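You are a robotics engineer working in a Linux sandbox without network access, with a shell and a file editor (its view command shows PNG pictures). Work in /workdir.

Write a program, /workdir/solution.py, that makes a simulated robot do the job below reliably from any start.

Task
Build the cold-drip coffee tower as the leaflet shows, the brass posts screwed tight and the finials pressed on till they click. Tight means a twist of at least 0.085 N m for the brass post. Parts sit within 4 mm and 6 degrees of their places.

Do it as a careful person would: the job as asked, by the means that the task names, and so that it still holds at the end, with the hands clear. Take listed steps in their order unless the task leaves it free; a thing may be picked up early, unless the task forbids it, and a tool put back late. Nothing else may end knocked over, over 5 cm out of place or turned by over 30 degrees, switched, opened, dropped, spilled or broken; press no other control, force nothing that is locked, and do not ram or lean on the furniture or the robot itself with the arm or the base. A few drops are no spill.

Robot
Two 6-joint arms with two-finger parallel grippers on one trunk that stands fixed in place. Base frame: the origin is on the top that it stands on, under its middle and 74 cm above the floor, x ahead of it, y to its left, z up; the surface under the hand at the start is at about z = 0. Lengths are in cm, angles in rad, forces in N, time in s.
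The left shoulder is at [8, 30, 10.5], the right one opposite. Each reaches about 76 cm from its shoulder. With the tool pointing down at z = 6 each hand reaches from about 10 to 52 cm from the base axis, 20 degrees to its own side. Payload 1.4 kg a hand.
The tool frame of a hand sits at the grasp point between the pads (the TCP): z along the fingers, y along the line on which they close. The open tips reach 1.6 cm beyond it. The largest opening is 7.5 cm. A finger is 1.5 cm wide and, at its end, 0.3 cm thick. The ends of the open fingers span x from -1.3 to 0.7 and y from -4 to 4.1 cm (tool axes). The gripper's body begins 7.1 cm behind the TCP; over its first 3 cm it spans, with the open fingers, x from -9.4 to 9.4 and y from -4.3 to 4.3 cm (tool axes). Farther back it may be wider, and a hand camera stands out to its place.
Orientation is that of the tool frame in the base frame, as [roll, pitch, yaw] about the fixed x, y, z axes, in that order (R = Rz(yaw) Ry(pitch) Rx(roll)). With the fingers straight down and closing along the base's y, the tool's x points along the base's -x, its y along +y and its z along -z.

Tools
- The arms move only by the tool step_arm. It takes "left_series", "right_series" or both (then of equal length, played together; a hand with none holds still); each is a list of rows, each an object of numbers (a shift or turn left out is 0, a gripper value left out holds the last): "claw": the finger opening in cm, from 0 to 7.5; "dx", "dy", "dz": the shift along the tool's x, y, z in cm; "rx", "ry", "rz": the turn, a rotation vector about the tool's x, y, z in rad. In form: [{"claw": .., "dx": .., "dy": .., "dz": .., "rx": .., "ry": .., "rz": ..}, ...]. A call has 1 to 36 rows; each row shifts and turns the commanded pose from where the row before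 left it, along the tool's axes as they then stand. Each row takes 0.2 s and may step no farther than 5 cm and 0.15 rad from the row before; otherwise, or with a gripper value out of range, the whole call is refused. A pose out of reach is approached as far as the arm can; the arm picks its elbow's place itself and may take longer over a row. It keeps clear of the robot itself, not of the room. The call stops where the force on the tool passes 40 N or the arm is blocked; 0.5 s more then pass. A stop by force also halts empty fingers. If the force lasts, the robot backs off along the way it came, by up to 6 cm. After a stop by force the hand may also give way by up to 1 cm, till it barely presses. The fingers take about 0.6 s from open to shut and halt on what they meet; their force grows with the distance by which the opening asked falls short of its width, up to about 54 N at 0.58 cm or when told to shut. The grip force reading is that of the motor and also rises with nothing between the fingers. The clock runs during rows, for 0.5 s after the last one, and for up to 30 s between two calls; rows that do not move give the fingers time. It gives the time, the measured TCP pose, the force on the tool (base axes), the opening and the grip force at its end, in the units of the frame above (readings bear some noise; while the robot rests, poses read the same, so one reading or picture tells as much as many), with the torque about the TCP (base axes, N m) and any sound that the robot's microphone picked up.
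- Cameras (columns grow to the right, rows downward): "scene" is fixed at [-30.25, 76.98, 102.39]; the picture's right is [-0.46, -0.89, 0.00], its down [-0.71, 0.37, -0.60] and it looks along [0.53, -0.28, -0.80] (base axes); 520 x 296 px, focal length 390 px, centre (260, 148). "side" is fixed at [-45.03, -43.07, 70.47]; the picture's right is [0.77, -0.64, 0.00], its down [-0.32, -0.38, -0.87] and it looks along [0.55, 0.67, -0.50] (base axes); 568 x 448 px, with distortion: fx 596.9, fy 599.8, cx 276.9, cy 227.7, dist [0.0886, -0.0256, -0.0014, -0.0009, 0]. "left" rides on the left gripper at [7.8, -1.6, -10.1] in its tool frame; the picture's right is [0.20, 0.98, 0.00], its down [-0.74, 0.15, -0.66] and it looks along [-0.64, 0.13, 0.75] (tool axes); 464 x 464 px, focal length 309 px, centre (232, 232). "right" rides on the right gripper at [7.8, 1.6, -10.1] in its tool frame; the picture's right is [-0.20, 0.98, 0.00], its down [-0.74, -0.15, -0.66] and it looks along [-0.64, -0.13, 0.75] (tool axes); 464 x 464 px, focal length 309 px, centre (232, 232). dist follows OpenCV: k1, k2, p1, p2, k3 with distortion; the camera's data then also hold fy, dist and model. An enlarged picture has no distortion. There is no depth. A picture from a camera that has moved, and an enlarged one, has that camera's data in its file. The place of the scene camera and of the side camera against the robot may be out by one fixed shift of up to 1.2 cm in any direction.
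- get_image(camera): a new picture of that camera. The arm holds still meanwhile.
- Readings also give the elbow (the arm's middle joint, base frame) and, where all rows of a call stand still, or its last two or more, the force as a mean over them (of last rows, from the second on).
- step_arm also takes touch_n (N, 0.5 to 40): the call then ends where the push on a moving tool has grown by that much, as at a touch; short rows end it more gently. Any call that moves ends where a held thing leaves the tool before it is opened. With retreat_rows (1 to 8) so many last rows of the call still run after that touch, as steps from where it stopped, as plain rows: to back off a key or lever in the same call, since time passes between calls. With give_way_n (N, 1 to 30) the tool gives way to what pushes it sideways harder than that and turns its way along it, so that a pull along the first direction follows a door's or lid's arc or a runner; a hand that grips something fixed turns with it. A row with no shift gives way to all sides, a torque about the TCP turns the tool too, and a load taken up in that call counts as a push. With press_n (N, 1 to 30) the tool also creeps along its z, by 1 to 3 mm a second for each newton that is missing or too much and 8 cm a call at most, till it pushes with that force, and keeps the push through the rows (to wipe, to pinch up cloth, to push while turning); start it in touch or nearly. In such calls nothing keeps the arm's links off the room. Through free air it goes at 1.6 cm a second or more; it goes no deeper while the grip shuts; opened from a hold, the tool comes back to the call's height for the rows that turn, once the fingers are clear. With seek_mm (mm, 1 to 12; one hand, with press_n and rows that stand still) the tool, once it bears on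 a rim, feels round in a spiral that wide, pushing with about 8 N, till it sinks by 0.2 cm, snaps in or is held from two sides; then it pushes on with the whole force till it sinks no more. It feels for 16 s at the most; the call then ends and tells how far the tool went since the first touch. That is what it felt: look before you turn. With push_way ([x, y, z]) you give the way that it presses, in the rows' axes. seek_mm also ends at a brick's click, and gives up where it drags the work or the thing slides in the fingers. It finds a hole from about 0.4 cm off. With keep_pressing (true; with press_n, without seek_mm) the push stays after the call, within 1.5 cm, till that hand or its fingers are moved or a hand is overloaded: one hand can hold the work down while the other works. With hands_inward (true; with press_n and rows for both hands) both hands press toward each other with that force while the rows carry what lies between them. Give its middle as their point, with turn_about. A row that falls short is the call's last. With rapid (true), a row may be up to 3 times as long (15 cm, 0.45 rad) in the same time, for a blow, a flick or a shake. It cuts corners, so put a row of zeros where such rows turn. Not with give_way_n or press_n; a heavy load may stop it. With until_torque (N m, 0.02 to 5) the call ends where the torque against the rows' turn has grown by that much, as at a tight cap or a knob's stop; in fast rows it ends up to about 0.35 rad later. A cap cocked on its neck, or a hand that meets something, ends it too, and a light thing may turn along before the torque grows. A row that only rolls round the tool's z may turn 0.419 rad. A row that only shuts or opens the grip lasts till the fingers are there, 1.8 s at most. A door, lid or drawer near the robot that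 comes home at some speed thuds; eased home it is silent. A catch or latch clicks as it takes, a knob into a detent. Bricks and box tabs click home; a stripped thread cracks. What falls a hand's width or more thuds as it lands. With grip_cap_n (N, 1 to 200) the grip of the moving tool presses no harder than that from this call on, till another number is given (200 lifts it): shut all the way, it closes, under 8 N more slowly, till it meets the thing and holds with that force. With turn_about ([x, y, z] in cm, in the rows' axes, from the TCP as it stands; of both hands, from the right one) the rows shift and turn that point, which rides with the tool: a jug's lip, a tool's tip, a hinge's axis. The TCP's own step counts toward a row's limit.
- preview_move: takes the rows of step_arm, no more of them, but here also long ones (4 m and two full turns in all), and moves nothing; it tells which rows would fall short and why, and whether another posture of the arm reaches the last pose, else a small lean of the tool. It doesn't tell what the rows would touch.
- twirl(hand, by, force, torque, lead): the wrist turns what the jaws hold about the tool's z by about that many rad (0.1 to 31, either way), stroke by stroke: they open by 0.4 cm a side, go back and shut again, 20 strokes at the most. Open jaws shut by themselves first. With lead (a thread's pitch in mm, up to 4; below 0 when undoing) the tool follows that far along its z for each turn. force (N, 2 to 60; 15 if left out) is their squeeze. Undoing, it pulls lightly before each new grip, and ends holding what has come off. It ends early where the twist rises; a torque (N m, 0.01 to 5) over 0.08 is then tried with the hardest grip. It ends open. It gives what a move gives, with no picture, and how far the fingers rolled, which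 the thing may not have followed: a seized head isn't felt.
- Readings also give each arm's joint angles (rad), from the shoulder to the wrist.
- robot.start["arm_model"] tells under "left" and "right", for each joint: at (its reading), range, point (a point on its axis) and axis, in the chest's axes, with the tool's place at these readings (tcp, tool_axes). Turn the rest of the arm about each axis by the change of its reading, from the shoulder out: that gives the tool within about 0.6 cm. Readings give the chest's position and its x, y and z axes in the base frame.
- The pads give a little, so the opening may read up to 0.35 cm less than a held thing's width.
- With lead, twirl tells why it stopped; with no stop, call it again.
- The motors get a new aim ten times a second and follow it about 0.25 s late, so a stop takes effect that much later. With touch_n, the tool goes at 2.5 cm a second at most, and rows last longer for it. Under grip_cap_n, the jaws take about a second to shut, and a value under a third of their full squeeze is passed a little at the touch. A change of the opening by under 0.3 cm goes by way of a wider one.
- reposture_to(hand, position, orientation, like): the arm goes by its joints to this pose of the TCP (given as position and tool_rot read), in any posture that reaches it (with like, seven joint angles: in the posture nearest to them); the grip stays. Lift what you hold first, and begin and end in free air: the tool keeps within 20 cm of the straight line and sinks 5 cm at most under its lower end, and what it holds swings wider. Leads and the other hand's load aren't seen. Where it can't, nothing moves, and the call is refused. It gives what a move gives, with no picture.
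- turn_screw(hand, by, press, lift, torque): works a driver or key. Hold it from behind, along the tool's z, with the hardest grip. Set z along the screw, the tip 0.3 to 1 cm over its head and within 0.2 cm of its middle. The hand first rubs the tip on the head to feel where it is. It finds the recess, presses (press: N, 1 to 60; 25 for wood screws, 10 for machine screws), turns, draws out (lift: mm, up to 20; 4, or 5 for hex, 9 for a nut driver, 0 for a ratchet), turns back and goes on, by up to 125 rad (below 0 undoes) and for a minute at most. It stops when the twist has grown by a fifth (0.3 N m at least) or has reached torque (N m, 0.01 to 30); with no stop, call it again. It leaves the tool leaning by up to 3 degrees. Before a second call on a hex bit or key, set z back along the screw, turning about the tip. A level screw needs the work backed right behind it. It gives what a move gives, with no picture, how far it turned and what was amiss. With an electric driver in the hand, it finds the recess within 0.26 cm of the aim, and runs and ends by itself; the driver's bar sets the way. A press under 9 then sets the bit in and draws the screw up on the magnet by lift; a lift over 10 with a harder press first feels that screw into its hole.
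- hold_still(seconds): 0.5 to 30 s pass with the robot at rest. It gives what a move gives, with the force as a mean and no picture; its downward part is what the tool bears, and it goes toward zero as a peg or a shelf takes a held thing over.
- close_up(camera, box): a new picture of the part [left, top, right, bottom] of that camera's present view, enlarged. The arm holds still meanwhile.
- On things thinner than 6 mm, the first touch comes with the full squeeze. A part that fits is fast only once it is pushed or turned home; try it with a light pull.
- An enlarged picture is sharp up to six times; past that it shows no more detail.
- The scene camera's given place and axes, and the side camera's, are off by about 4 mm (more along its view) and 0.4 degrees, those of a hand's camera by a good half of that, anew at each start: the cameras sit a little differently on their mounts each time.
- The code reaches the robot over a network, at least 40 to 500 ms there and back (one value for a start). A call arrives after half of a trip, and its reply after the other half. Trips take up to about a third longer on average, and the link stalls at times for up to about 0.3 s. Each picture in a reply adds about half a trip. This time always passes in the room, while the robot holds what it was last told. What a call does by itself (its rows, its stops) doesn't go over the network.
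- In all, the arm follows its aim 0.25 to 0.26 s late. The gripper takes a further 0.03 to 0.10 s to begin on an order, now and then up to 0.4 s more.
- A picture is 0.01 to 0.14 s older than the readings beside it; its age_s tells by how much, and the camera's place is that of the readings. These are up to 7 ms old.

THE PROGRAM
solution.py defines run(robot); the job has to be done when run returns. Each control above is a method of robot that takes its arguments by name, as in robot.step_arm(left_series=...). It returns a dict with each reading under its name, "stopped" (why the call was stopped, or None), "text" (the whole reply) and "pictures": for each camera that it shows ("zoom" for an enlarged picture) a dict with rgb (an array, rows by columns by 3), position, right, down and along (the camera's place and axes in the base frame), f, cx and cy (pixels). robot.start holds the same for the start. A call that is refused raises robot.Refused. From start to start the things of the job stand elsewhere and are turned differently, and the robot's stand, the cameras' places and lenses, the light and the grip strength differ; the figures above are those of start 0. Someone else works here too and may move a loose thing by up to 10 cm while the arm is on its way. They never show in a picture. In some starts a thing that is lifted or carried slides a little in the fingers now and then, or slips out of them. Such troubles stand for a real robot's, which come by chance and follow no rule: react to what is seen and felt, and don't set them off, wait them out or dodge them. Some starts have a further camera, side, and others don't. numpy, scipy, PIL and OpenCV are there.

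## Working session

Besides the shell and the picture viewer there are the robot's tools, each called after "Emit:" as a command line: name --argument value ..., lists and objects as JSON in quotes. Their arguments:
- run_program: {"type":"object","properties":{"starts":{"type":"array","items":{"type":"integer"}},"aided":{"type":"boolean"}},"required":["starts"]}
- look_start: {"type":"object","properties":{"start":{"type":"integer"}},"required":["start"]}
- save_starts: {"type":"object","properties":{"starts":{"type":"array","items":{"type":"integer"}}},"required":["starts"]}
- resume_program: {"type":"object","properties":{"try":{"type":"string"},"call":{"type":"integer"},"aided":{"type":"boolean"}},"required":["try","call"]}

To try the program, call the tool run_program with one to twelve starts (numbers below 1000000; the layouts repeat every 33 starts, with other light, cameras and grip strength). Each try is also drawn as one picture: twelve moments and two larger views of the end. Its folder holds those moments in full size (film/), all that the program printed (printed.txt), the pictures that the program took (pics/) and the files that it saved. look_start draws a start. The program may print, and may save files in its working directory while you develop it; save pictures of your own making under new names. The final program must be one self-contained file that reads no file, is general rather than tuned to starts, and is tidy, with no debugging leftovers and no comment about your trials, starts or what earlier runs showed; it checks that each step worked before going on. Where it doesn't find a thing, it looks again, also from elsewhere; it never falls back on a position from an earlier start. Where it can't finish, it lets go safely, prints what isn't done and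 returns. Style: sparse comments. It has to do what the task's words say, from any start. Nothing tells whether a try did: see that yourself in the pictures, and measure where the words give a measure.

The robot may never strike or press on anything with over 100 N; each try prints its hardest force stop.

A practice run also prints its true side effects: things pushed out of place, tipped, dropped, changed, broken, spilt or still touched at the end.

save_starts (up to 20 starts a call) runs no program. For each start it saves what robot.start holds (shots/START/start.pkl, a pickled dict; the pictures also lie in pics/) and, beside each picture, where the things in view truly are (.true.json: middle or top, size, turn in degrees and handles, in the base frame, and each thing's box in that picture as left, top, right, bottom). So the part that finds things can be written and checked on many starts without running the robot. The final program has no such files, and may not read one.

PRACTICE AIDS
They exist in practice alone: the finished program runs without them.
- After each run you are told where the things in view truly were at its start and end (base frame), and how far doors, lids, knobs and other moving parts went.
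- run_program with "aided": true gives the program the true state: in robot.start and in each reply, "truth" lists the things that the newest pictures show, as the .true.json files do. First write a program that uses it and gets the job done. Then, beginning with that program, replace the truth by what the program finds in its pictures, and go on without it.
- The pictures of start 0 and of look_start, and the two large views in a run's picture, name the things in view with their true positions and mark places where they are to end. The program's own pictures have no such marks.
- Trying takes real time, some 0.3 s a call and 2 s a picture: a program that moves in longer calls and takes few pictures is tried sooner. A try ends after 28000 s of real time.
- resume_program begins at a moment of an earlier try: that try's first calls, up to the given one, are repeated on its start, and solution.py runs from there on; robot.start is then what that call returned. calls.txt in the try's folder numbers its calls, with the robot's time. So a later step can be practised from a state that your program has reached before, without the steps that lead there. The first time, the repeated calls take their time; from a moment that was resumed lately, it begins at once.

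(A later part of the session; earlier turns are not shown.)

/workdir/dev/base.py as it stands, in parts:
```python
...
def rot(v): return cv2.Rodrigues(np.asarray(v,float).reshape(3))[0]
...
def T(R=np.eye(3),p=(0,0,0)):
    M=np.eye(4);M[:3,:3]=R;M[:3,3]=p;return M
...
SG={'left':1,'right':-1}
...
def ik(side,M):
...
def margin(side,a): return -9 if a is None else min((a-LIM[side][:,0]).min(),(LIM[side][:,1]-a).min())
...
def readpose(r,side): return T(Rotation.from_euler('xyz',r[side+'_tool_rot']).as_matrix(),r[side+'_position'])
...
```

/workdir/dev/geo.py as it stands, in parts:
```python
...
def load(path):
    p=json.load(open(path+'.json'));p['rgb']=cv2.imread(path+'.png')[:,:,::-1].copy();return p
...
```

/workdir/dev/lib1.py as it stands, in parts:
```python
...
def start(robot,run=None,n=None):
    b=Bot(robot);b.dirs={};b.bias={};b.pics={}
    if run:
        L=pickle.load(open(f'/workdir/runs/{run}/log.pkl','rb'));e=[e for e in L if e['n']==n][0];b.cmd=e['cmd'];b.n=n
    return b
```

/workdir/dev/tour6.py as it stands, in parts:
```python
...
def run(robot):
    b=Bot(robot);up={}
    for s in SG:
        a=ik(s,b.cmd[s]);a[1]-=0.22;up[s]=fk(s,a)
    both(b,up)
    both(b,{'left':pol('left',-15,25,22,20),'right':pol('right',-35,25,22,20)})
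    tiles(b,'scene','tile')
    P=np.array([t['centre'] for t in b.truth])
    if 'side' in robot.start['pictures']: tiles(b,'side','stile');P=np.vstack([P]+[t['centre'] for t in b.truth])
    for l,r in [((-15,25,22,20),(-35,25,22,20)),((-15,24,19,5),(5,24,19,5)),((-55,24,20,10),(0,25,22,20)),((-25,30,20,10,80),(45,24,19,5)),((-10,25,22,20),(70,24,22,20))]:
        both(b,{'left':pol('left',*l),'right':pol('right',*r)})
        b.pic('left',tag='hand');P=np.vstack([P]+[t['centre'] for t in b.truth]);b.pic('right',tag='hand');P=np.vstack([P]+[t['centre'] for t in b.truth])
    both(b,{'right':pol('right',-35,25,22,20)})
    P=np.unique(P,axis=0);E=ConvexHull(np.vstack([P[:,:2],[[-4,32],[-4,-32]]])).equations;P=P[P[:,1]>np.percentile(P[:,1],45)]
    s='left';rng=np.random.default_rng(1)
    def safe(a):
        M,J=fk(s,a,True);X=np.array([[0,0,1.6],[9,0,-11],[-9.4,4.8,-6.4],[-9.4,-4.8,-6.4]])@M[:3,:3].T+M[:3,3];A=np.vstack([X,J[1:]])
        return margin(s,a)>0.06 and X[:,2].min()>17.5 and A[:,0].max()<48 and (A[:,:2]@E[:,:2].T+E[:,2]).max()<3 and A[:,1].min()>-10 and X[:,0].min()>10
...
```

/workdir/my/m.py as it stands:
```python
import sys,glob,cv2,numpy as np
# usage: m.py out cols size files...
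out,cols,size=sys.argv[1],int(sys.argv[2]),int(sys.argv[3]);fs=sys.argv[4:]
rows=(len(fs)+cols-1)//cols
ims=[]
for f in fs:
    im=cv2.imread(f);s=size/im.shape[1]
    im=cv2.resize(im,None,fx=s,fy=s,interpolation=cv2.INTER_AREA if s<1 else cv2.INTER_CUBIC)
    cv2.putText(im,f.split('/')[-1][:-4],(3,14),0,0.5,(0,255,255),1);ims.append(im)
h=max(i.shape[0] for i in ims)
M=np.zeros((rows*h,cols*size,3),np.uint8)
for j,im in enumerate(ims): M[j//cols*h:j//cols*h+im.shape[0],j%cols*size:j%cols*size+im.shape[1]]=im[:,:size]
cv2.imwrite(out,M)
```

Emit:
run_program --starts '[1,3,4,6,7,13,15,19,21,23,27,30]' --aided true

```text
start 1: the program crashed; ended at 17 s after 23 calls; force stops 0; side effects: none; picture: runs/014_start1/film.png
truly, at the start (base frame, cm): tall glass beaker middle [50.5, 21.7, 3.7], turned -16.0 degrees; beaker collar middle [22.2, -13.9, 0.9], turned -6.0 degrees; narrow coffee glass middle [56.7, 0.0, 3.3], turned 110.0 degrees; stemmed steel filter middle [21.0, 4.4, 1.9], turned -23.0 degrees; steel drip spreader middle [47.9, -22.6, 0.9], turned 9.0 degrees; wide water glass middle [10.4, 1.0, 3.6], turned -130.0 degrees; wooden water lid middle [42.9, 1.1, 0.9], turned 125.0 degrees; brass drip valve middle [29.4, 50.7, 5.8], turned -91.0 degrees; round deck middle [44.1, 37.7, 1.9], turned -94.0 degrees; round deck middle [45.1, 54.7, 1.9], turned -94.0 degrees; black post middle [26.2, 33.3, 6.3], turned -91.0 degrees; black post middle [26.3, 38.8, 6.3], turned -91.0 degrees; black post middle [26.5, 44.3, 6.3], turned -91.0 degrees; brass post middle [31.8, 33.2, 6.7], turned -91.0 degrees; brass post middle [31.9, 38.7, 6.7], turned -91.0 degrees; brass finial middle [15.0, 19.3, 1.1], turned 8.0 degrees
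truly, at the end (base frame, cm): tall glass beaker middle [50.5, 21.7, 3.7], turned -16.0 degrees; beaker collar middle [22.2, -13.9, 0.9], turned -6.0 degrees; narrow coffee glass middle [56.7, 0.0, 3.3], turned 110.0 degrees; stemmed steel filter middle [21.0, 4.4, 1.9], turned -23.0 degrees; steel drip spreader middle [47.9, -22.6, 0.9], turned 9.0 degrees; wide water glass middle [10.4, 1.0, 3.6], turned -130.0 degrees; wooden water lid middle [42.9, 1.1, 0.9], turned 125.0 degrees; brass drip valve middle [29.4, 50.7, 5.8], turned -91.0 degrees; round deck middle [44.1, 37.7, 1.9], turned -94.0 degrees; round deck middle [45.1, 54.7, 1.9], turned -94.0 degrees; black post middle [26.2, 33.3, 6.3], turned -91.0 degrees; black post middle [26.3, 38.8, 6.3], turned -91.0 degrees; black post middle [26.5, 44.3, 6.3], turned -91.0 degrees; brass post middle [31.8, 33.2, 6.7], turned -91.0 degrees; brass post middle [31.9, 38.7, 6.7], turned -91.0 degrees; brass finial middle [15.0, 19.3, 1.1], turned 8.0 degrees
Traceback (most recent call last):
  File "solution.py", line 119, in run
    both(b,{'left':pol('left',*l),'right':pol('right',*r)})
    ~~~~^^^^^^^^^^^^^^^^^^^^^^^^^^^^^^^^^^^^^^^^^^^^^^^^^^^
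  File "solution.py", line 95, in both
    a=ik(s,b.cmd[s]);c=ik(s,M);assert margin(s,c)>0,(s,c)
                                      ^^^^^^^^^^^^^
AssertionError: ('left', array([-0.389,  0.154, -0.235,  1.613,  0.17 , -1.346]))

start 3: the program crashed; ended at 10 s after 25 calls; force stops 0; side effects: none; picture: runs/014_start3/film.png
truly, at the start (base frame, cm): tall glass beaker middle [53.6, -12.3, 3.7], turned -70.0 degrees; beaker collar middle [19.0, -22.8, 0.9], turned 169.0 degrees; narrow coffee glass middle [9.6, -48.2, 3.3], turned 134.0 degrees; stemmed steel filter middle [54.4, -37.8, 1.9], turned 161.0 degrees; steel drip spreader middle [28.4, -35.0, 0.9], turned 175.0 degrees; wide water glass middle [52.1, -23.0, 3.6], turned 141.0 degrees; wooden water lid middle [22.9, -47.7, 0.9], turned 89.0 degrees; brass drip valve middle [26.9, 20.3, 5.8], turned -97.0 degrees; round deck middle [43.4, 7.2, 1.9], turned -92.0 degrees; round deck middle [44.0, 24.2, 1.9], turned -92.0 degrees; black post middle [22.1, 3.3, 6.3], turned -97.0 degrees; black post middle [22.7, 8.7, 6.3], turned -97.0 degrees; black post middle [23.3, 14.2, 6.3], turned -97.0 degrees; brass post middle [27.6, 2.6, 6.7], turned -97.0 degrees; brass finial middle [18.9, -15.1, 1.1], turned 30.0 degrees; brass post middle [28.3, 8.1, 6.7], turned -97.0 degrees
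truly, at the end (base frame, cm): tall glass beaker middle [53.6, -12.3, 3.7], turned -70.0 degrees; beaker collar middle [19.0, -22.8, 0.9], turned 169.0 degrees; narrow coffee glass middle [9.6, -48.2, 3.3], turned 134.0 degrees; stemmed steel filter middle [54.4, -37.8, 1.9], turned 161.0 degrees; steel drip spreader middle [28.4, -35.0, 0.9], turned 175.0 degrees; wide water glass middle [52.1, -23.0, 3.6], turned 141.0 degrees; wooden water lid middle [22.9, -47.7, 0.9], turned 89.0 degrees; brass drip valve middle [26.9, 20.3, 5.8], turned -97.0 degrees; round deck middle [43.4, 7.2, 1.9], turned -92.0 degrees; round deck middle [44.0, 24.2, 1.9], turned -92.0 degrees; black post middle [22.1, 3.3, 6.3], turned -97.0 degrees; black post middle [22.7, 8.7, 6.3], turned -97.0 degrees; black post middle [23.3, 14.2, 6.3], turned -97.0 degrees; brass post middle [27.6, 2.6, 6.7], turned -97.0 degrees; brass finial middle [18.9, -15.1, 1.1], turned 30.0 degrees; brass post middle [28.3, 8.1, 6.7], turned -97.0 degrees
Traceback (most recent call last):
  File "solution.py", line 119, in run
    both(b,{'left':pol('left',*l),'right':pol('right',*r)})
    ~~~~^^^^^^^^^^^^^^^^^^^^^^^^^^^^^^^^^^^^^^^^^^^^^^^^^^^
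  File "solution.py", line 95, in both
    a=ik(s,b.cmd[s]);c=ik(s,M);assert margin(s,c)>0,(s,c)
                                      ^^^^^^^^^^^^^
AssertionError: ('left', array([-0.389,  0.154, -0.235,  1.613,  0.17 , -1.346]))

start 4: the program crashed; ended at 16 s after 25 calls; force stops 0; side effects: none; picture: runs/014_start4/film.png
truly, at the start (base frame, cm): tall glass beaker middle [7.8, -11.4, 3.7], turned 8.0 degrees; beaker collar middle [13.1, 1.7, 0.9], turned 120.0 degrees; narrow coffee glass middle [51.4, -9.1, 3.3], turned 139.0 degrees; stemmed steel filter middle [37.1, -15.7, 1.9], turned 81.0 degrees; steel drip spreader middle [19.1, -41.8, 0.9], turned 136.0 degrees; wide water glass middle [47.7, -31.7, 3.6], turned -148.0 degrees; wooden water lid middle [45.0, -22.1, 0.9], turned 173.0 degrees; brass drip valve middle [21.8, 27.7, 5.8], turned -97.0 degrees; round deck middle [38.7, 17.6, 1.9], turned -107.0 degrees; round deck middle [43.6, 33.9, 1.9], turned -107.0 degrees; black post middle [17.0, 10.6, 6.3], turned -97.0 degrees; black post middle [17.7, 16.0, 6.3], turned -97.0 degrees; black post middle [18.3, 21.5, 6.3], turned -97.0 degrees; brass post middle [22.6, 9.9, 6.7], turned -97.0 degrees; brass post middle [23.2, 15.4, 6.7], turned -97.0 degrees; brass finial middle [22.0, 4.0, 1.1], turned -73.0 degrees
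truly, at the end (base frame, cm): tall glass beaker middle [7.8, -11.4, 3.7], turned 8.0 degrees; beaker collar middle [13.1, 1.7, 0.9], turned 120.0 degrees; narrow coffee glass middle [51.4, -9.1, 3.3], turned 139.0 degrees; stemmed steel filter middle [37.1, -15.7, 1.9], turned 81.0 degrees; steel drip spreader middle [19.1, -41.8, 0.9], turned 136.0 degrees; wide water glass middle [47.7, -31.7, 3.6], turned -148.0 degrees; wooden water lid middle [45.0, -22.1, 0.9], turned 173.0 degrees; brass drip valve middle [21.8, 27.7, 5.8], turned -97.0 degrees; round deck middle [38.7, 17.6, 1.9], turned -107.0 degrees; round deck middle [43.6, 33.9, 1.9], turned -107.0 degrees; black post middle [17.0, 10.6, 6.3], turned -97.0 degrees; black post middle [17.7, 16.0, 6.3], turned -97.0 degrees; black post middle [18.3, 21.5, 6.3], turned -97.0 degrees; brass post middle [22.6, 9.9, 6.7], turned -97.0 degrees; brass post middle [23.2, 15.4, 6.7], turned -97.0 degrees; brass finial middle [22.0, 4.0, 1.1], turned -73.0 degrees
Traceback (most recent call last):
  File "solution.py", line 119, in run
    both(b,{'left':pol('left',*l),'right':pol('right',*r)})
    ~~~~^^^^^^^^^^^^^^^^^^^^^^^^^^^^^^^^^^^^^^^^^^^^^^^^^^^
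  File "solution.py", line 95, in both
    a=ik(s,b.cmd[s]);c=ik(s,M);assert margin(s,c)>0,(s,c)
                                      ^^^^^^^^^^^^^
AssertionError: ('left', array([-0.389,  0.154, -0.235,  1.613,  0.17 , -1.346]))

start 6: the program crashed; ended at 19 s after 22 calls; force stops 0; side effects: none; picture: runs/014_start6/film.png
truly, at the start (base frame, cm): tall glass beaker middle [33.3, 17.9, 3.7], turned -138.0 degrees; beaker collar middle [14.3, 50.8, 0.9], turned 3.0 degrees; narrow coffee glass middle [54.5, 38.1, 3.3], turned 77.0 degrees; stemmed steel filter middle [15.5, 37.8, 1.9], turned -165.0 degrees; steel drip spreader middle [50.3, 27.4, 0.9], turned 29.0 degrees; wide water glass middle [18.9, 6.7, 3.6], turned -24.0 degrees; wooden water lid middle [30.5, 6.5, 0.9], turned 154.0 degrees; brass drip valve middle [26.2, 71.5, 5.8], turned -89.0 degrees; round deck middle [42.3, 54.5, 1.9], turned -89.0 degrees; round deck middle [41.9, 71.5, 1.9], turned -89.0 degrees; black post middle [23.7, 54.0, 6.3], turned -89.0 degrees; black post middle [23.6, 59.5, 6.3], turned -89.0 degrees; black post middle [23.5, 65.0, 6.3], turned -89.0 degrees; brass post middle [29.3, 54.1, 6.7], turned -89.0 degrees; brass finial middle [13.0, 43.7, 1.1], turned -156.0 degrees; brass post middle [29.2, 59.6, 6.7], turned -89.0 degrees
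truly, at the end (base frame, cm): tall glass beaker middle [33.3, 17.9, 3.7], turned -138.0 degrees; beaker collar middle [14.3, 50.8, 0.9], turned 3.0 degrees; narrow coffee glass middle [54.5, 38.1, 3.3], turned 77.0 degrees; steel drip spreader middle [50.3, 27.4, 0.9], turned 29.0 degrees; wide water glass middle [18.9, 6.7, 3.6], turned -24.0 degrees; wooden water lid middle [30.5, 6.5, 0.9], turned 154.0 degrees; brass drip valve middle [26.2, 71.5, 5.8], turned -89.0 degrees; round deck middle [42.3, 54.5, 1.9], turned -89.0 degrees; round deck middle [41.9, 71.5, 1.9], turned -89.0 degrees; black post middle [23.7, 54.0, 6.3], turned -89.0 degrees; black post middle [23.6, 59.5, 6.3], turned -89.0 degrees; black post middle [23.5, 65.0, 6.3], turned -89.0 degrees; brass post middle [29.3, 54.1, 6.7], turned -89.0 degrees; brass finial middle [13.0, 43.7, 1.1], turned -156.0 degrees; brass post middle [29.2, 59.6, 6.7], turned -89.0 degrees; brass finial middle [6.6, 52.3, 1.1], turned 44.0 degrees
Traceback (most recent call last):
  File "solution.py", line 119, in run
    both(b,{'left':pol('left',*l),'right':pol('right',*r)})
    ~~~~^^^^^^^^^^^^^^^^^^^^^^^^^^^^^^^^^^^^^^^^^^^^^^^^^^^
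  File "solution.py", line 95, in both
    a=ik(s,b.cmd[s]);c=ik(s,M);assert margin(s,c)>0,(s,c)
                                      ^^^^^^^^^^^^^
AssertionError: ('left', array([-0.389,  0.154, -0.235,  1.613,  0.17 , -1.346]))

start 7: the program crashed; ended at 20 s after 23 calls; force stops 0; side effects: none; picture: runs/014_start7/film.png
truly, at the start (base frame, cm): tall glass beaker middle [39.4, 14.0, 3.7], turned 77.0 degrees; beaker collar middle [46.9, 22.5, 0.9], turned -89.0 degrees; narrow coffee glass middle [28.4, 12.2, 3.3], turned 41.0 degrees; stemmed steel filter middle [18.2, 13.2, 1.9], turned 82.0 degrees; steel drip spreader middle [56.7, 18.9, 0.9], turned -63.0 degrees; wide water glass middle [20.0, 27.2, 3.6], turned 38.0 degrees; wooden water lid middle [32.7, -3.4, 0.9], turned 166.0 degrees; brass drip valve middle [28.7, 74.4, 5.8], turned -90.0 degrees; round deck middle [44.5, 55.5, 1.9], turned -89.0 degrees; round deck middle [44.2, 72.5, 1.9], turned -89.0 degrees; black post middle [26.0, 56.9, 6.3], turned -90.0 degrees; black post middle [26.0, 62.4, 6.3], turned -90.0 degrees; black post middle [26.0, 67.9, 6.3], turned -90.0 degrees; brass post middle [31.6, 56.9, 6.7], turned -90.0 degrees; brass finial middle [11.0, 40.1, 1.1], turned -26.0 degrees; brass post middle [31.6, 62.4, 6.7], turned -90.0 degrees
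truly, at the end (base frame, cm): tall glass beaker middle [39.4, 14.0, 3.7], turned 77.0 degrees; beaker collar middle [46.9, 22.5, 0.9], turned -89.0 degrees; narrow coffee glass middle [28.4, 12.2, 3.3], turned 41.0 degrees; stemmed steel filter middle [18.2, 13.2, 1.9], turned 82.0 degrees; steel drip spreader middle [56.7, 18.9, 0.9], turned -63.0 degrees; wide water glass middle [20.0, 27.2, 3.6], turned 38.0 degrees; wooden water lid middle [32.7, -3.4, 0.9], turned 166.0 degrees; brass drip valve middle [28.7, 74.4, 5.8], turned -90.0 degrees; round deck middle [44.5, 55.5, 1.9], turned -89.0 degrees; round deck middle [44.2, 72.5, 1.9], turned -89.0 degrees; black post middle [26.0, 56.9, 6.3], turned -90.0 degrees; black post middle [26.0, 62.4, 6.3], turned -90.0 degrees; black post middle [26.0, 67.9, 6.3], turned -90.0 degrees; brass post middle [31.6, 56.9, 6.7], turned -90.0 degrees; brass finial middle [11.0, 40.1, 1.1], turned -26.0 degrees; brass post middle [31.6, 62.4, 6.7], turned -90.0 degrees
Traceback (most recent call last):
  File "solution.py", line 119, in run
    both(b,{'left':pol('left',*l),'right':pol('right',*r)})
    ~~~~^^^^^^^^^^^^^^^^^^^^^^^^^^^^^^^^^^^^^^^^^^^^^^^^^^^
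  File "solution.py", line 95, in both
    a=ik(s,b.cmd[s]);c=ik(s,M);assert margin(s,c)>0,(s,c)
                                      ^^^^^^^^^^^^^
AssertionError: ('left', array([-0.389,  0.154, -0.235,  1.613,  0.17 , -1.346]))

start 13: the program crashed; ended at 16 s after 26 calls; force stops 0; side effects: none; picture: runs/014_start13/film.png
truly, at the start (base frame, cm): tall glass beaker middle [30.0, 21.4, 3.7], turned -138.0 degrees; beaker collar middle [49.2, 7.9, 0.9], turned 4.0 degrees; narrow coffee glass middle [64.1, 23.1, 3.3], turned -50.0 degrees; stemmed steel filter middle [17.4, 29.1, 1.9], turned -56.0 degrees; steel drip spreader middle [35.2, -1.5, 0.9], turned 7.0 degrees; wide water glass middle [12.9, 17.9, 3.6], turned -123.0 degrees; wooden water lid middle [21.5, 0.1, 0.9], turned -80.0 degrees; brass drip valve middle [25.6, 72.5, 5.8], turned -88.0 degrees; round deck middle [40.8, 56.8, 1.9], turned -88.0 degrees; round deck middle [40.2, 73.8, 1.9], turned -88.0 degrees; black post middle [23.3, 54.9, 6.3], turned -88.0 degrees; black post middle [23.1, 60.4, 6.3], turned -88.0 degrees; black post middle [23.0, 65.9, 6.3], turned -88.0 degrees; brass post middle [28.9, 55.1, 6.7], turned -88.0 degrees; brass finial middle [40.4, 24.9, 1.1], turned -109.0 degrees; brass post middle [28.7, 60.6, 6.7], turned -88.0 degrees
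truly, at the end (base frame, cm): tall glass beaker middle [30.0, 21.4, 3.7], turned -138.0 degrees; beaker collar middle [49.2, 7.9, 0.9], turned 4.0 degrees; narrow coffee glass middle [64.1, 23.1, 3.3], turned -50.0 degrees; stemmed steel filter middle [17.4, 29.1, 1.9], turned -56.0 degrees; steel drip spreader middle [35.2, -1.5, 0.9], turned 7.0 degrees; wide water glass middle [12.9, 17.9, 3.6], turned -123.0 degrees; wooden water lid middle [21.5, 0.1, 0.9], turned -80.0 degrees; brass drip valve middle [25.6, 72.5, 5.8], turned -88.0 degrees; round deck middle [40.8, 56.8, 1.9], turned -88.0 degrees; round deck middle [40.2, 73.8, 1.9], turned -88.0 degrees; black post middle [23.3, 54.9, 6.3], turned -88.0 degrees; black post middle [23.1, 60.4, 6.3], turned -88.0 degrees; black post middle [23.0, 65.9, 6.3], turned -88.0 degrees; brass post middle [28.9, 55.1, 6.7], turned -88.0 degrees; brass finial middle [40.4, 24.9, 1.1], turned -109.0 degrees; brass post middle [28.7, 60.6, 6.7], turned -88.0 degrees
Traceback (most recent call last):
  File "solution.py", line 119, in run
    both(b,{'left':pol('left',*l),'right':pol('right',*r)})
    ~~~~^^^^^^^^^^^^^^^^^^^^^^^^^^^^^^^^^^^^^^^^^^^^^^^^^^^
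  File "solution.py", line 95, in both
    a=ik(s,b.cmd[s]);c=ik(s,M);assert margin(s,c)>0,(s,c)
                                      ^^^^^^^^^^^^^
AssertionError: ('left', array([-0.389,  0.154, -0.235,  1.613,  0.17 , -1.346]))

start 15: the program crashed; ended at 10 s after 25 calls; force stops 0; side effects: none; picture: runs/014_start15/film.png
truly, at the start (base frame, cm): tall glass beaker middle [37.6, -14.7, 3.7], turned 21.0 degrees; beaker collar middle [21.6, 20.4, 0.9], turned 67.0 degrees; narrow coffee glass middle [26.6, -15.9, 3.3], turned -179.0 degrees; stemmed steel filter middle [0.1, 15.3, 1.9], turned -109.0 degrees; steel drip spreader middle [0.1, -13.9, 0.9], turned 64.0 degrees; wide water glass middle [24.4, 7.4, 3.6], turned 159.0 degrees; wooden water lid middle [18.1, -7.3, 0.9], turned -70.0 degrees; brass drip valve middle [53.0, 44.8, 5.8], turned -129.0 degrees; round deck middle [55.8, 22.0, 1.9], turned -130.0 degrees; round deck middle [66.8, 34.9, 1.9], turned -130.0 degrees; black post middle [39.8, 32.9, 6.3], turned -129.0 degrees; black post middle [43.3, 37.2, 6.3], turned -129.0 degrees; black post middle [46.7, 41.5, 6.3], turned -129.0 degrees; brass post middle [44.2, 29.4, 6.7], turned -129.0 degrees; brass finial middle [36.5, -2.7, 1.1], turned -179.0 degrees; brass post middle [47.6, 33.7, 6.7], turned -129.0 degrees
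truly, at the end (base frame, cm): tall glass beaker middle [37.6, -14.7, 3.7], turned 21.0 degrees; beaker collar middle [21.6, 20.4, 0.9], turned 67.0 degrees; narrow coffee glass middle [26.6, -15.9, 3.3], turned -179.0 degrees; stemmed steel filter middle [0.1, 15.3, 1.9], turned -109.0 degrees; steel drip spreader middle [0.1, -13.9, 0.9], turned 64.0 degrees; wide water glass middle [24.4, 7.4, 3.6], turned 159.0 degrees; wooden water lid middle [18.1, -7.3, 0.9], turned -70.0 degrees; brass drip valve middle [53.0, 44.8, 5.8], turned -129.0 degrees; round deck middle [55.8, 22.0, 1.9], turned -130.0 degrees; round deck middle [66.8, 34.9, 1.9], turned -130.0 degrees; black post middle [39.8, 32.9, 6.3], turned -129.0 degrees; black post middle [43.3, 37.2, 6.3], turned -129.0 degrees; black post middle [46.7, 41.5, 6.3], turned -129.0 degrees; brass post middle [44.2, 29.4, 6.7], turned -129.0 degrees; brass finial middle [36.5, -2.7, 1.1], turned -179.0 degrees; brass post middle [47.6, 33.7, 6.7], turned -129.0 degrees
STOP stopped in row 5 (right hand): the arm was blocked; the commanded pose is now the measured one
STOP None
STOP None
Traceback (most recent call last):
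  File "solution.py", line 119, in run
    both(b,{'left':pol('left',*l),'right':pol('right',*r)})
    ~~~~^^^^^^^^^^^^^^^^^^^^^^^^^^^^^^^^^^^^^^^^^^^^^^^^^^^
  File "solution.py", line 95, in both
    a=ik(s,b.cmd[s]);c=ik(s,M);assert margin(s,c)>0,(s,c)
                                      ^^^^^^^^^^^^^
AssertionError: ('left', array([-0.389,  0.154, -0.235,  1.613,  0.17 , -1.346]))

start 19: the program crashed; ended at 23 s after 25 calls; force stops 0; side effects: none; picture: runs/014_start19/film.png
truly, at the start (base frame, cm): tall glass beaker middle [54.7, -14.5, 3.7], turned -147.0 degrees; beaker collar middle [27.6, -28.2, 0.9], turned -91.0 degrees; narrow coffee glass middle [28.4, -35.2, 3.3], turned -86.0 degrees; stemmed steel filter middle [61.5, -41.9, 1.9], turned -57.0 degrees; steel drip spreader middle [14.5, -45.0, 0.9], turned -89.0 degrees; wide water glass middle [36.4, -31.9, 3.6], turned 168.0 degrees; wooden water lid middle [28.6, -55.3, 0.9], turned 70.0 degrees; brass drip valve middle [24.3, 20.5, 5.8], turned -92.0 degrees; round deck middle [42.5, 10.5, 1.9], turned -81.0 degrees; round deck middle [39.9, 27.3, 1.9], turned -81.0 degrees; black post middle [20.8, 3.2, 6.3], turned -92.0 degrees; black post middle [21.0, 8.7, 6.3], turned -92.0 degrees; black post middle [21.3, 14.2, 6.3], turned -92.0 degrees; brass post middle [26.4, 2.9, 6.7], turned -92.0 degrees; brass finial middle [22.0, -22.9, 1.1], turned 23.0 degrees; brass post middle [26.6, 8.4, 6.7], turned -92.0 degrees
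truly, at the end (base frame, cm): tall glass beaker middle [54.7, -14.5, 3.7], turned -147.0 degrees; beaker collar middle [27.6, -28.2, 0.9], turned -91.0 degrees; narrow coffee glass middle [28.4, -35.2, 3.3], turned -86.0 degrees; stemmed steel filter middle [61.5, -41.9, 1.9], turned -57.0 degrees; steel drip spreader middle [14.5, -45.0, 0.9], turned -89.0 degrees; wide water glass middle [36.4, -31.9, 3.6], turned 168.0 degrees; wooden water lid middle [28.6, -55.3, 0.9], turned 70.0 degrees; brass drip valve middle [24.3, 20.5, 5.8], turned -92.0 degrees; round deck middle [42.5, 10.5, 1.9], turned -81.0 degrees; round deck middle [39.9, 27.3, 1.9], turned -81.0 degrees; black post middle [20.8, 3.2, 6.3], turned -92.0 degrees; black post middle [21.0, 8.7, 6.3], turned -92.0 degrees; black post middle [21.3, 14.2, 6.3], turned -92.0 degrees; brass post middle [26.4, 2.9, 6.7], turned -92.0 degrees; brass finial middle [22.0, -22.9, 1.1], turned 23.0 degrees; brass post middle [26.6, 8.4, 6.7], turned -92.0 degrees
Traceback (most recent call last):
  File "solution.py", line 119, in run
    both(b,{'left':pol('left',*l),'right':pol('right',*r)})
    ~~~~^^^^^^^^^^^^^^^^^^^^^^^^^^^^^^^^^^^^^^^^^^^^^^^^^^^
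  File "solution.py", line 95, in both
    a=ik(s,b.cmd[s]);c=ik(s,M);assert margin(s,c)>0,(s,c)
                                      ^^^^^^^^^^^^^
AssertionError: ('left', array([-0.389,  0.154, -0.235,  1.613,  0.17 , -1.346]))

start 21: the program crashed; ended at 22 s after 25 calls; force stops 0; side effects: none; picture: runs/014_start21/film.png
truly, at the start (base frame, cm): tall glass beaker middle [51.1, -17.3, 3.7], turned 5.0 degrees; beaker collar middle [15.1, -12.7, 0.9], turned -109.0 degrees; narrow coffee glass middle [35.9, -50.2, 3.3], turned -73.0 degrees; stemmed steel filter middle [4.7, -44.1, 1.9], turned -97.0 degrees; steel drip spreader middle [29.7, -23.7, 0.9], turned -171.0 degrees; wide water glass middle [32.6, -34.7, 3.6], turned 80.0 degrees; wooden water lid middle [44.7, -33.3, 0.9], turned -54.0 degrees; brass drip valve middle [23.6, 27.4, 5.8], turned -87.0 degrees; round deck middle [38.7, 12.6, 1.9], turned -92.0 degrees; round deck middle [39.4, 29.6, 1.9], turned -92.0 degrees; black post middle [21.8, 9.8, 6.3], turned -87.0 degrees; black post middle [21.4, 15.3, 6.3], turned -87.0 degrees; black post middle [21.1, 20.8, 6.3], turned -87.0 degrees; brass post middle [27.4, 10.1, 6.7], turned -87.0 degrees; brass finial middle [13.4, -20.8, 1.1], turned 42.0 degrees; brass post middle [27.0, 15.6, 6.7], turned -87.0 degrees
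truly, at the end (base frame, cm): tall glass beaker middle [51.1, -17.3, 3.7], turned 5.0 degrees; beaker collar middle [15.1, -12.7, 0.9], turned -109.0 degrees; narrow coffee glass middle [35.9, -50.2, 3.3], turned -73.0 degrees; stemmed steel filter middle [4.7, -44.1, 1.9], turned -97.0 degrees; steel drip spreader middle [29.7, -23.7, 0.9], turned -171.0 degrees; wide water glass middle [32.6, -34.7, 3.6], turned 80.0 degrees; wooden water lid middle [44.7, -33.3, 0.9], turned -54.0 degrees; brass drip valve middle [23.6, 27.4, 5.8], turned -87.0 degrees; round deck middle [38.7, 12.6, 1.9], turned -92.0 degrees; round deck middle [39.4, 29.6, 1.9], turned -92.0 degrees; black post middle [21.8, 9.8, 6.3], turned -87.0 degrees; black post middle [21.4, 15.3, 6.3], turned -87.0 degrees; black post middle [21.1, 20.8, 6.3], turned -87.0 degrees; brass post middle [27.4, 10.1, 6.7], turned -87.0 degrees; brass finial middle [13.4, -20.8, 1.1], turned 42.0 degrees; brass post middle [27.0, 15.6, 6.7], turned -87.0 degrees
Traceback (most recent call last):
  File "solution.py", line 119, in run
    both(b,{'left':pol('left',*l),'right':pol('right',*r)})
    ~~~~^^^^^^^^^^^^^^^^^^^^^^^^^^^^^^^^^^^^^^^^^^^^^^^^^^^
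  File "solution.py", line 95, in both
    a=ik(s,b.cmd[s]);c=ik(s,M);assert margin(s,c)>0,(s,c)
                                      ^^^^^^^^^^^^^
AssertionError: ('left', array([-0.389,  0.154, -0.235,  1.613,  0.17 , -1.346]))

start 23: the program crashed; ended at 13 s after 24 calls; force stops 0; side effects: none; picture: runs/014_start23/film.png
truly, at the start (base frame, cm): tall glass beaker middle [52.2, 13.6, 3.7], turned -20.0 degrees; beaker collar middle [36.9, -9.0, 0.9], turned -173.0 degrees; narrow coffee glass middle [50.5, 0.3, 3.3], turned -90.0 degrees; stemmed steel filter middle [21.0, 16.6, 1.9], turned 133.0 degrees; steel drip spreader middle [12.4, -9.5, 0.9], turned -10.0 degrees; wide water glass middle [28.3, -0.9, 3.6], turned 88.0 degrees; wooden water lid middle [27.9, -17.7, 0.9], turned -5.0 degrees; brass drip valve middle [26.6, 49.2, 5.8], turned -108.0 degrees; round deck middle [42.8, 35.0, 1.9], turned -87.0 degrees; round deck middle [42.0, 52.0, 1.9], turned -87.0 degrees; black post middle [18.5, 33.5, 6.3], turned -108.0 degrees; black post middle [20.2, 38.7, 6.3], turned -108.0 degrees; black post middle [21.9, 44.0, 6.3], turned -108.0 degrees; brass post middle [23.8, 31.8, 6.7], turned -108.0 degrees; brass finial middle [21.0, 24.6, 1.1], turned -92.0 degrees; brass post middle [25.5, 37.0, 6.7], turned -108.0 degrees
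truly, at the end (base frame, cm): tall glass beaker middle [52.2, 13.6, 3.7], turned -20.0 degrees; beaker collar middle [36.9, -9.0, 0.9], turned -173.0 degrees; narrow coffee glass middle [50.5, 0.3, 3.3], turned -90.0 degrees; stemmed steel filter middle [21.0, 16.6, 1.9], turned 133.0 degrees; steel drip spreader middle [12.4, -9.5, 0.9], turned -10.0 degrees; wide water glass middle [28.3, -0.9, 3.6], turned 88.0 degrees; wooden water lid middle [27.9, -17.7, 0.9], turned -5.0 degrees; round deck middle [42.8, 35.0, 1.9], turned -87.0 degrees; round deck middle [42.0, 52.0, 1.9], turned -87.0 degrees; black post middle [18.5, 33.5, 6.3], turned -108.0 degrees; black post middle [20.2, 38.7, 6.3], turned -108.0 degrees; black post middle [21.9, 44.0, 6.3], turned -108.0 degrees; brass post middle [23.8, 31.8, 6.7], turned -108.0 degrees; brass finial middle [21.0, 24.6, 1.1], turned -92.0 degrees; brass post middle [25.5, 37.0, 6.7], turned -108.0 degrees; brass finial middle [19.2, 3.0, 1.1], turned -143.0 degrees
Traceback (most recent call last):
  File "solution.py", line 119, in run
    both(b,{'left':pol('left',*l),'right':pol('right',*r)})
    ~~~~^^^^^^^^^^^^^^^^^^^^^^^^^^^^^^^^^^^^^^^^^^^^^^^^^^^
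  File "solution.py", line 95, in both
    a=ik(s,b.cmd[s]);c=ik(s,M);assert margin(s,c)>0,(s,c)
                                      ^^^^^^^^^^^^^
AssertionError: ('left', array([-0.389,  0.154, -0.235,  1.613,  0.17 , -1.346]))

start 27: the program crashed; ended at 12 s after 27 calls; force stops 0; side effects: none; picture: runs/014_start27/film.png
truly, at the start (base frame, cm): tall glass beaker middle [57.8, -13.5, 3.7], turned -18.0 degrees; beaker collar middle [19.3, -29.9, 0.9], turned 106.0 degrees; narrow coffee glass middle [49.4, -45.9, 3.3], turned -126.0 degrees; stemmed steel filter middle [23.6, -20.8, 1.9], turned 66.0 degrees; steel drip spreader middle [41.8, -35.0, 0.9], turned -127.0 degrees; wide water glass middle [32.4, -28.8, 3.6], turned -1.0 degrees; wooden water lid middle [21.7, -53.2, 0.9], turned 146.0 degrees; brass drip valve middle [17.9, 9.9, 5.8], turned -106.0 degrees; round deck middle [38.1, 11.3, 1.9], turned -81.0 degrees; round deck middle [35.4, 28.0, 1.9], turned -81.0 degrees; black post middle [10.2, -6.1, 6.3], turned -106.0 degrees; black post middle [11.8, -0.8, 6.3], turned -106.0 degrees; black post middle [13.3, 4.4, 6.3], turned -106.0 degrees; brass post middle [15.6, -7.7, 6.7], turned -106.0 degrees; brass finial middle [50.1, -26.9, 1.1], turned -5.0 degrees; brass post middle [17.2, -2.4, 6.7], turned -106.0 degrees
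truly, at the end (base frame, cm): tall glass beaker middle [57.8, -13.5, 3.7], turned -18.0 degrees; beaker collar middle [19.3, -29.9, 0.9], turned 106.0 degrees; narrow coffee glass middle [49.4, -45.9, 3.3], turned -126.0 degrees; stemmed steel filter middle [23.6, -20.8, 1.9], turned 66.0 degrees; steel drip spreader middle [41.8, -35.0, 0.9], turned -127.0 degrees; wide water glass middle [32.4, -28.8, 3.6], turned -1.0 degrees; wooden water lid middle [21.7, -53.2, 0.9], turned 146.0 degrees; brass drip valve middle [17.9, 9.9, 5.8], turned -106.0 degrees; round deck middle [38.1, 11.3, 1.9], turned -81.0 degrees; round deck middle [35.4, 28.0, 1.9], turned -81.0 degrees; black post middle [10.2, -6.1, 6.3], turned -106.0 degrees; black post middle [11.8, -0.8, 6.3], turned -106.0 degrees; black post middle [13.3, 4.4, 6.3], turned -106.0 degrees; brass post middle [15.6, -7.7, 6.7], turned -106.0 degrees; brass finial middle [50.1, -26.9, 1.1], turned -5.0 degrees; brass post middle [17.2, -2.4, 6.7], turned -106.0 degrees
Traceback (most recent call last):
  File "solution.py", line 119, in run
    both(b,{'left':pol('left',*l),'right':pol('right',*r)})
    ~~~~^^^^^^^^^^^^^^^^^^^^^^^^^^^^^^^^^^^^^^^^^^^^^^^^^^^
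  File "solution.py", line 95, in both
    a=ik(s,b.cmd[s]);c=ik(s,M);assert margin(s,c)>0,(s,c)
                                      ^^^^^^^^^^^^^
AssertionError: ('left', array([-0.389,  0.154, -0.235,  1.613,  0.17 , -1.346]))

start 30: the program crashed; ended at 12 s after 24 calls; force stops 0; side effects: none; picture: runs/014_start30/film.png
truly, at the start (base frame, cm): tall glass beaker middle [48.0, -24.2, 3.7], turned 90.0 degrees; beaker collar middle [58.2, 2.8, 0.9], turned 43.0 degrees; narrow coffee glass middle [62.4, 14.0, 3.3], turned 42.0 degrees; stemmed steel filter middle [13.6, -13.7, 1.9], turned 9.0 degrees; steel drip spreader middle [23.7, 2.8, 0.9], turned 150.0 degrees; wide water glass middle [11.8, 5.4, 3.6], turned -115.0 degrees; wooden water lid middle [25.6, -15.2, 0.9], turned -157.0 degrees; brass drip valve middle [24.6, 50.0, 5.8], turned -89.0 degrees; round deck middle [43.8, 37.2, 1.9], turned -94.0 degrees; round deck middle [44.9, 54.1, 1.9], turned -94.0 degrees; black post middle [22.2, 32.5, 6.3], turned -89.0 degrees; black post middle [22.1, 38.0, 6.3], turned -89.0 degrees; black post middle [21.9, 43.5, 6.3], turned -89.0 degrees; brass post middle [27.8, 32.6, 6.7], turned -89.0 degrees; brass finial middle [22.4, 8.9, 1.1], turned 59.0 degrees; brass post middle [27.7, 38.1, 6.7], turned -89.0 degrees
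truly, at the end (base frame, cm): tall glass beaker middle [48.0, -24.2, 3.7], turned 90.0 degrees; beaker collar middle [58.2, 2.8, 0.9], turned 43.0 degrees; narrow coffee glass middle [62.4, 14.0, 3.3], turned 42.0 degrees; stemmed steel filter middle [13.6, -13.7, 1.9], turned 9.0 degrees; steel drip spreader middle [23.7, 2.8, 0.9], turned 150.0 degrees; wide water glass middle [11.8, 5.4, 3.6], turned -115.0 degrees; wooden water lid middle [25.6, -15.2, 0.9], turned -157.0 degrees; brass drip valve middle [24.6, 50.0, 5.8], turned -89.0 degrees; round deck middle [43.8, 37.2, 1.9], turned -94.0 degrees; round deck middle [44.9, 54.1, 1.9], turned -94.0 degrees; black post middle [22.2, 32.5, 6.3], turned -89.0 degrees; black post middle [22.1, 38.0, 6.3], turned -89.0 degrees; black post middle [21.9, 43.5, 6.3], turned -89.0 degrees; brass post middle [27.8, 32.6, 6.7], turned -89.0 degrees; brass finial middle [22.4, 8.9, 1.1], turned 59.0 degrees; brass post middle [27.7, 38.1, 6.7], turned -89.0 degrees
Traceback (most recent call last):
  File "solution.py", line 119, in run
    both(b,{'left':pol('left',*l),'right':pol('right',*r)})
    ~~~~^^^^^^^^^^^^^^^^^^^^^^^^^^^^^^^^^^^^^^^^^^^^^^^^^^^
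  File "solution.py", line 95, in both
    a=ik(s,b.cmd[s]);c=ik(s,M);assert margin(s,c)>0,(s,c)
                                      ^^^^^^^^^^^^^
AssertionError: ('left', array([-0.389,  0.154, -0.235,  1.613,  0.17 , -1.346]))
```

```bash
cd /workdir; mkdir -p data; cat runs/014_start15/calls.txt | head -5; python - <<'E'
import pickle
for S in list(range(10))+[43]+list(range(11,33)):
    st=pickle.load(open(f'/workdir/shots/{S}/start.pkl','rb'));print(S,st['left_position'],st['right_position'],end=' | ' if S%2 else '\n')
E
python my/m.py my/a.png 3 620 runs/014_start15/pics/000_{scene,side,right}.png runs/014_start15/pics/00[345]_scene.png $(ls runs/014_start15/pics/*_side.png | tail -1) $(ls runs/014_start15/pics/*_right.png | sed -n 2p)
cat > dev/mock0.py <<'E'
import sys,runpy,pickle,json,numpy as np,os
os.chdir('/tmp');g=runpy.run_path('/workdir/solution.py');globals().update({k:g[k] for k in('T','rot','ik','margin','readpose','Rotation','SG')})
class R:
    def __init__(s,S):
        s.start=pickle.load(open(f'/workdir/shots/{S}/start.pkl','rb'));s.M={k:readpose(s.start,k) for k in SG};s.n=0
        s.truth=json.load(open(f'/workdir/shots/{S}/pics/000_scene.true.json'))['things'];s.start['truth']=s.truth
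    def step_arm(s,**kw):
        for k in SG:
            for r in kw.get(k+'_series',[]):
                s.M[k]=s.M[k]@T(rot([r.get(a,0.) for a in('rx','ry','rz')]),[r.get(a,0) for a in('dx','dy','dz')]);assert margin(k,ik(k,s.M[k]))>-0.01
        return dict(s.start,stopped=None,text='')
    def get_image(s,camera): s.n+=1;return dict(pictures={camera:s.start['pictures'][camera]},truth=s.truth)
    def close_up(s,camera,box): s.n+=1;return dict(pictures={'zoom':s.start['pictures'][camera]},truth=s.truth)
for S in map(int,sys.argv[1:]):
    r=R(S);g['run'](r);print(S,r.n)
E
sed -i 's/(-25,30,20,10,80)/(-25,31,19,20,65)/' dev/tour6.py; cat dev/base.py dev/tour6.py > solution.py; python dev/mock0.py 1 3 4 6 19 27
```

```text
1 1.6 s step_arm
2 3.1 s step_arm
3 3.2 s get_image
4 3.3 s close_up
5 3.4 s close_up
0 [39.98, 29.68, 13.29] [39.95, -29.66, 13.02]
1 [16.05, 53.68, 14.08] [39.9, -29.7, 13.07] | 2 [18.5, 52.85, 12.95] [39.86, -29.7, 13.09]
3 [39.92, 29.67, 13.04] [39.94, -29.7, 13.04] | 4 [39.93, 29.63, 13.0] [39.94, -29.7, 13.08]
5 [39.95, 29.65, 13.04] [39.93, -29.7, 13.05] | 6 [39.95, 29.65, 13.05] [39.92, -29.67, 13.08]
7 [6.89, 56.92, 12.69] [39.86, -29.82, 13.12] | 8 [39.95, 29.64, 13.03] [39.97, -29.7, 13.08]
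9 [39.99, 29.62, 13.05] [39.96, -29.68, 13.11] | 43 [8.65, 64.19, 13.05] [39.94, -29.68, 13.1] | 11 [39.71, 29.67, 12.33] [39.96, -29.66, 13.06] | 12 [17.7, 53.01, 13.07] [39.93, -29.79, 13.12]
13 [39.98, 29.64, 13.27] [39.91, -29.67, 13.08] | 14 [39.91, 29.6, 11.9] [39.97, -29.65, 13.05]
15 [22.1, 50.52, 13.09] [38.89, -21.92, 13.08] | 16 [39.72, 29.69, 13.29] [40.0, -29.66, 13.44]
17 [39.95, 29.65, 11.94] [39.96, -29.71, 13.1] | 18 [15.73, 53.67, 12.96] [39.94, -29.69, 13.07]
19 [39.95, 29.61, 12.86] [39.98, -29.67, 13.06] | 20 [15.93, 53.98, 12.95] [39.94, -29.69, 13.09]
21 [39.99, 29.59, 13.01] [39.94, -29.67, 13.06] | 22 [18.8, 52.41, 12.95] [39.88, -29.71, 13.06]
23 [15.71, 53.66, 13.02] [39.9, -29.72, 13.09] | 24 [15.89, 53.53, 12.94] [39.9, -29.7, 13.07]
25 [15.89, 53.97, 13.05] [39.9, -29.68, 13.08] | 26 [39.96, 29.69, 13.01] [39.96, -29.7, 13.05]
27 [39.97, 29.63, 13.01] [39.95, -29.67, 13.04] | 28 [15.85, 54.05, 13.16] [39.99, -29.68, 13.11]
29 [40.01, 29.67, 13.25] [39.98, -29.66, 13.06] | 30 [18.2, 53.02, 13.04] [39.91, -29.76, 13.08]
31 [20.81, 51.62, 13.14] [39.89, -29.68, 13.15] | 32 [39.97, 29.64, 13.2] [39.99, -29.63, 13.07]
1 49
3 51
4 51
6 48
19 51
27 53
```

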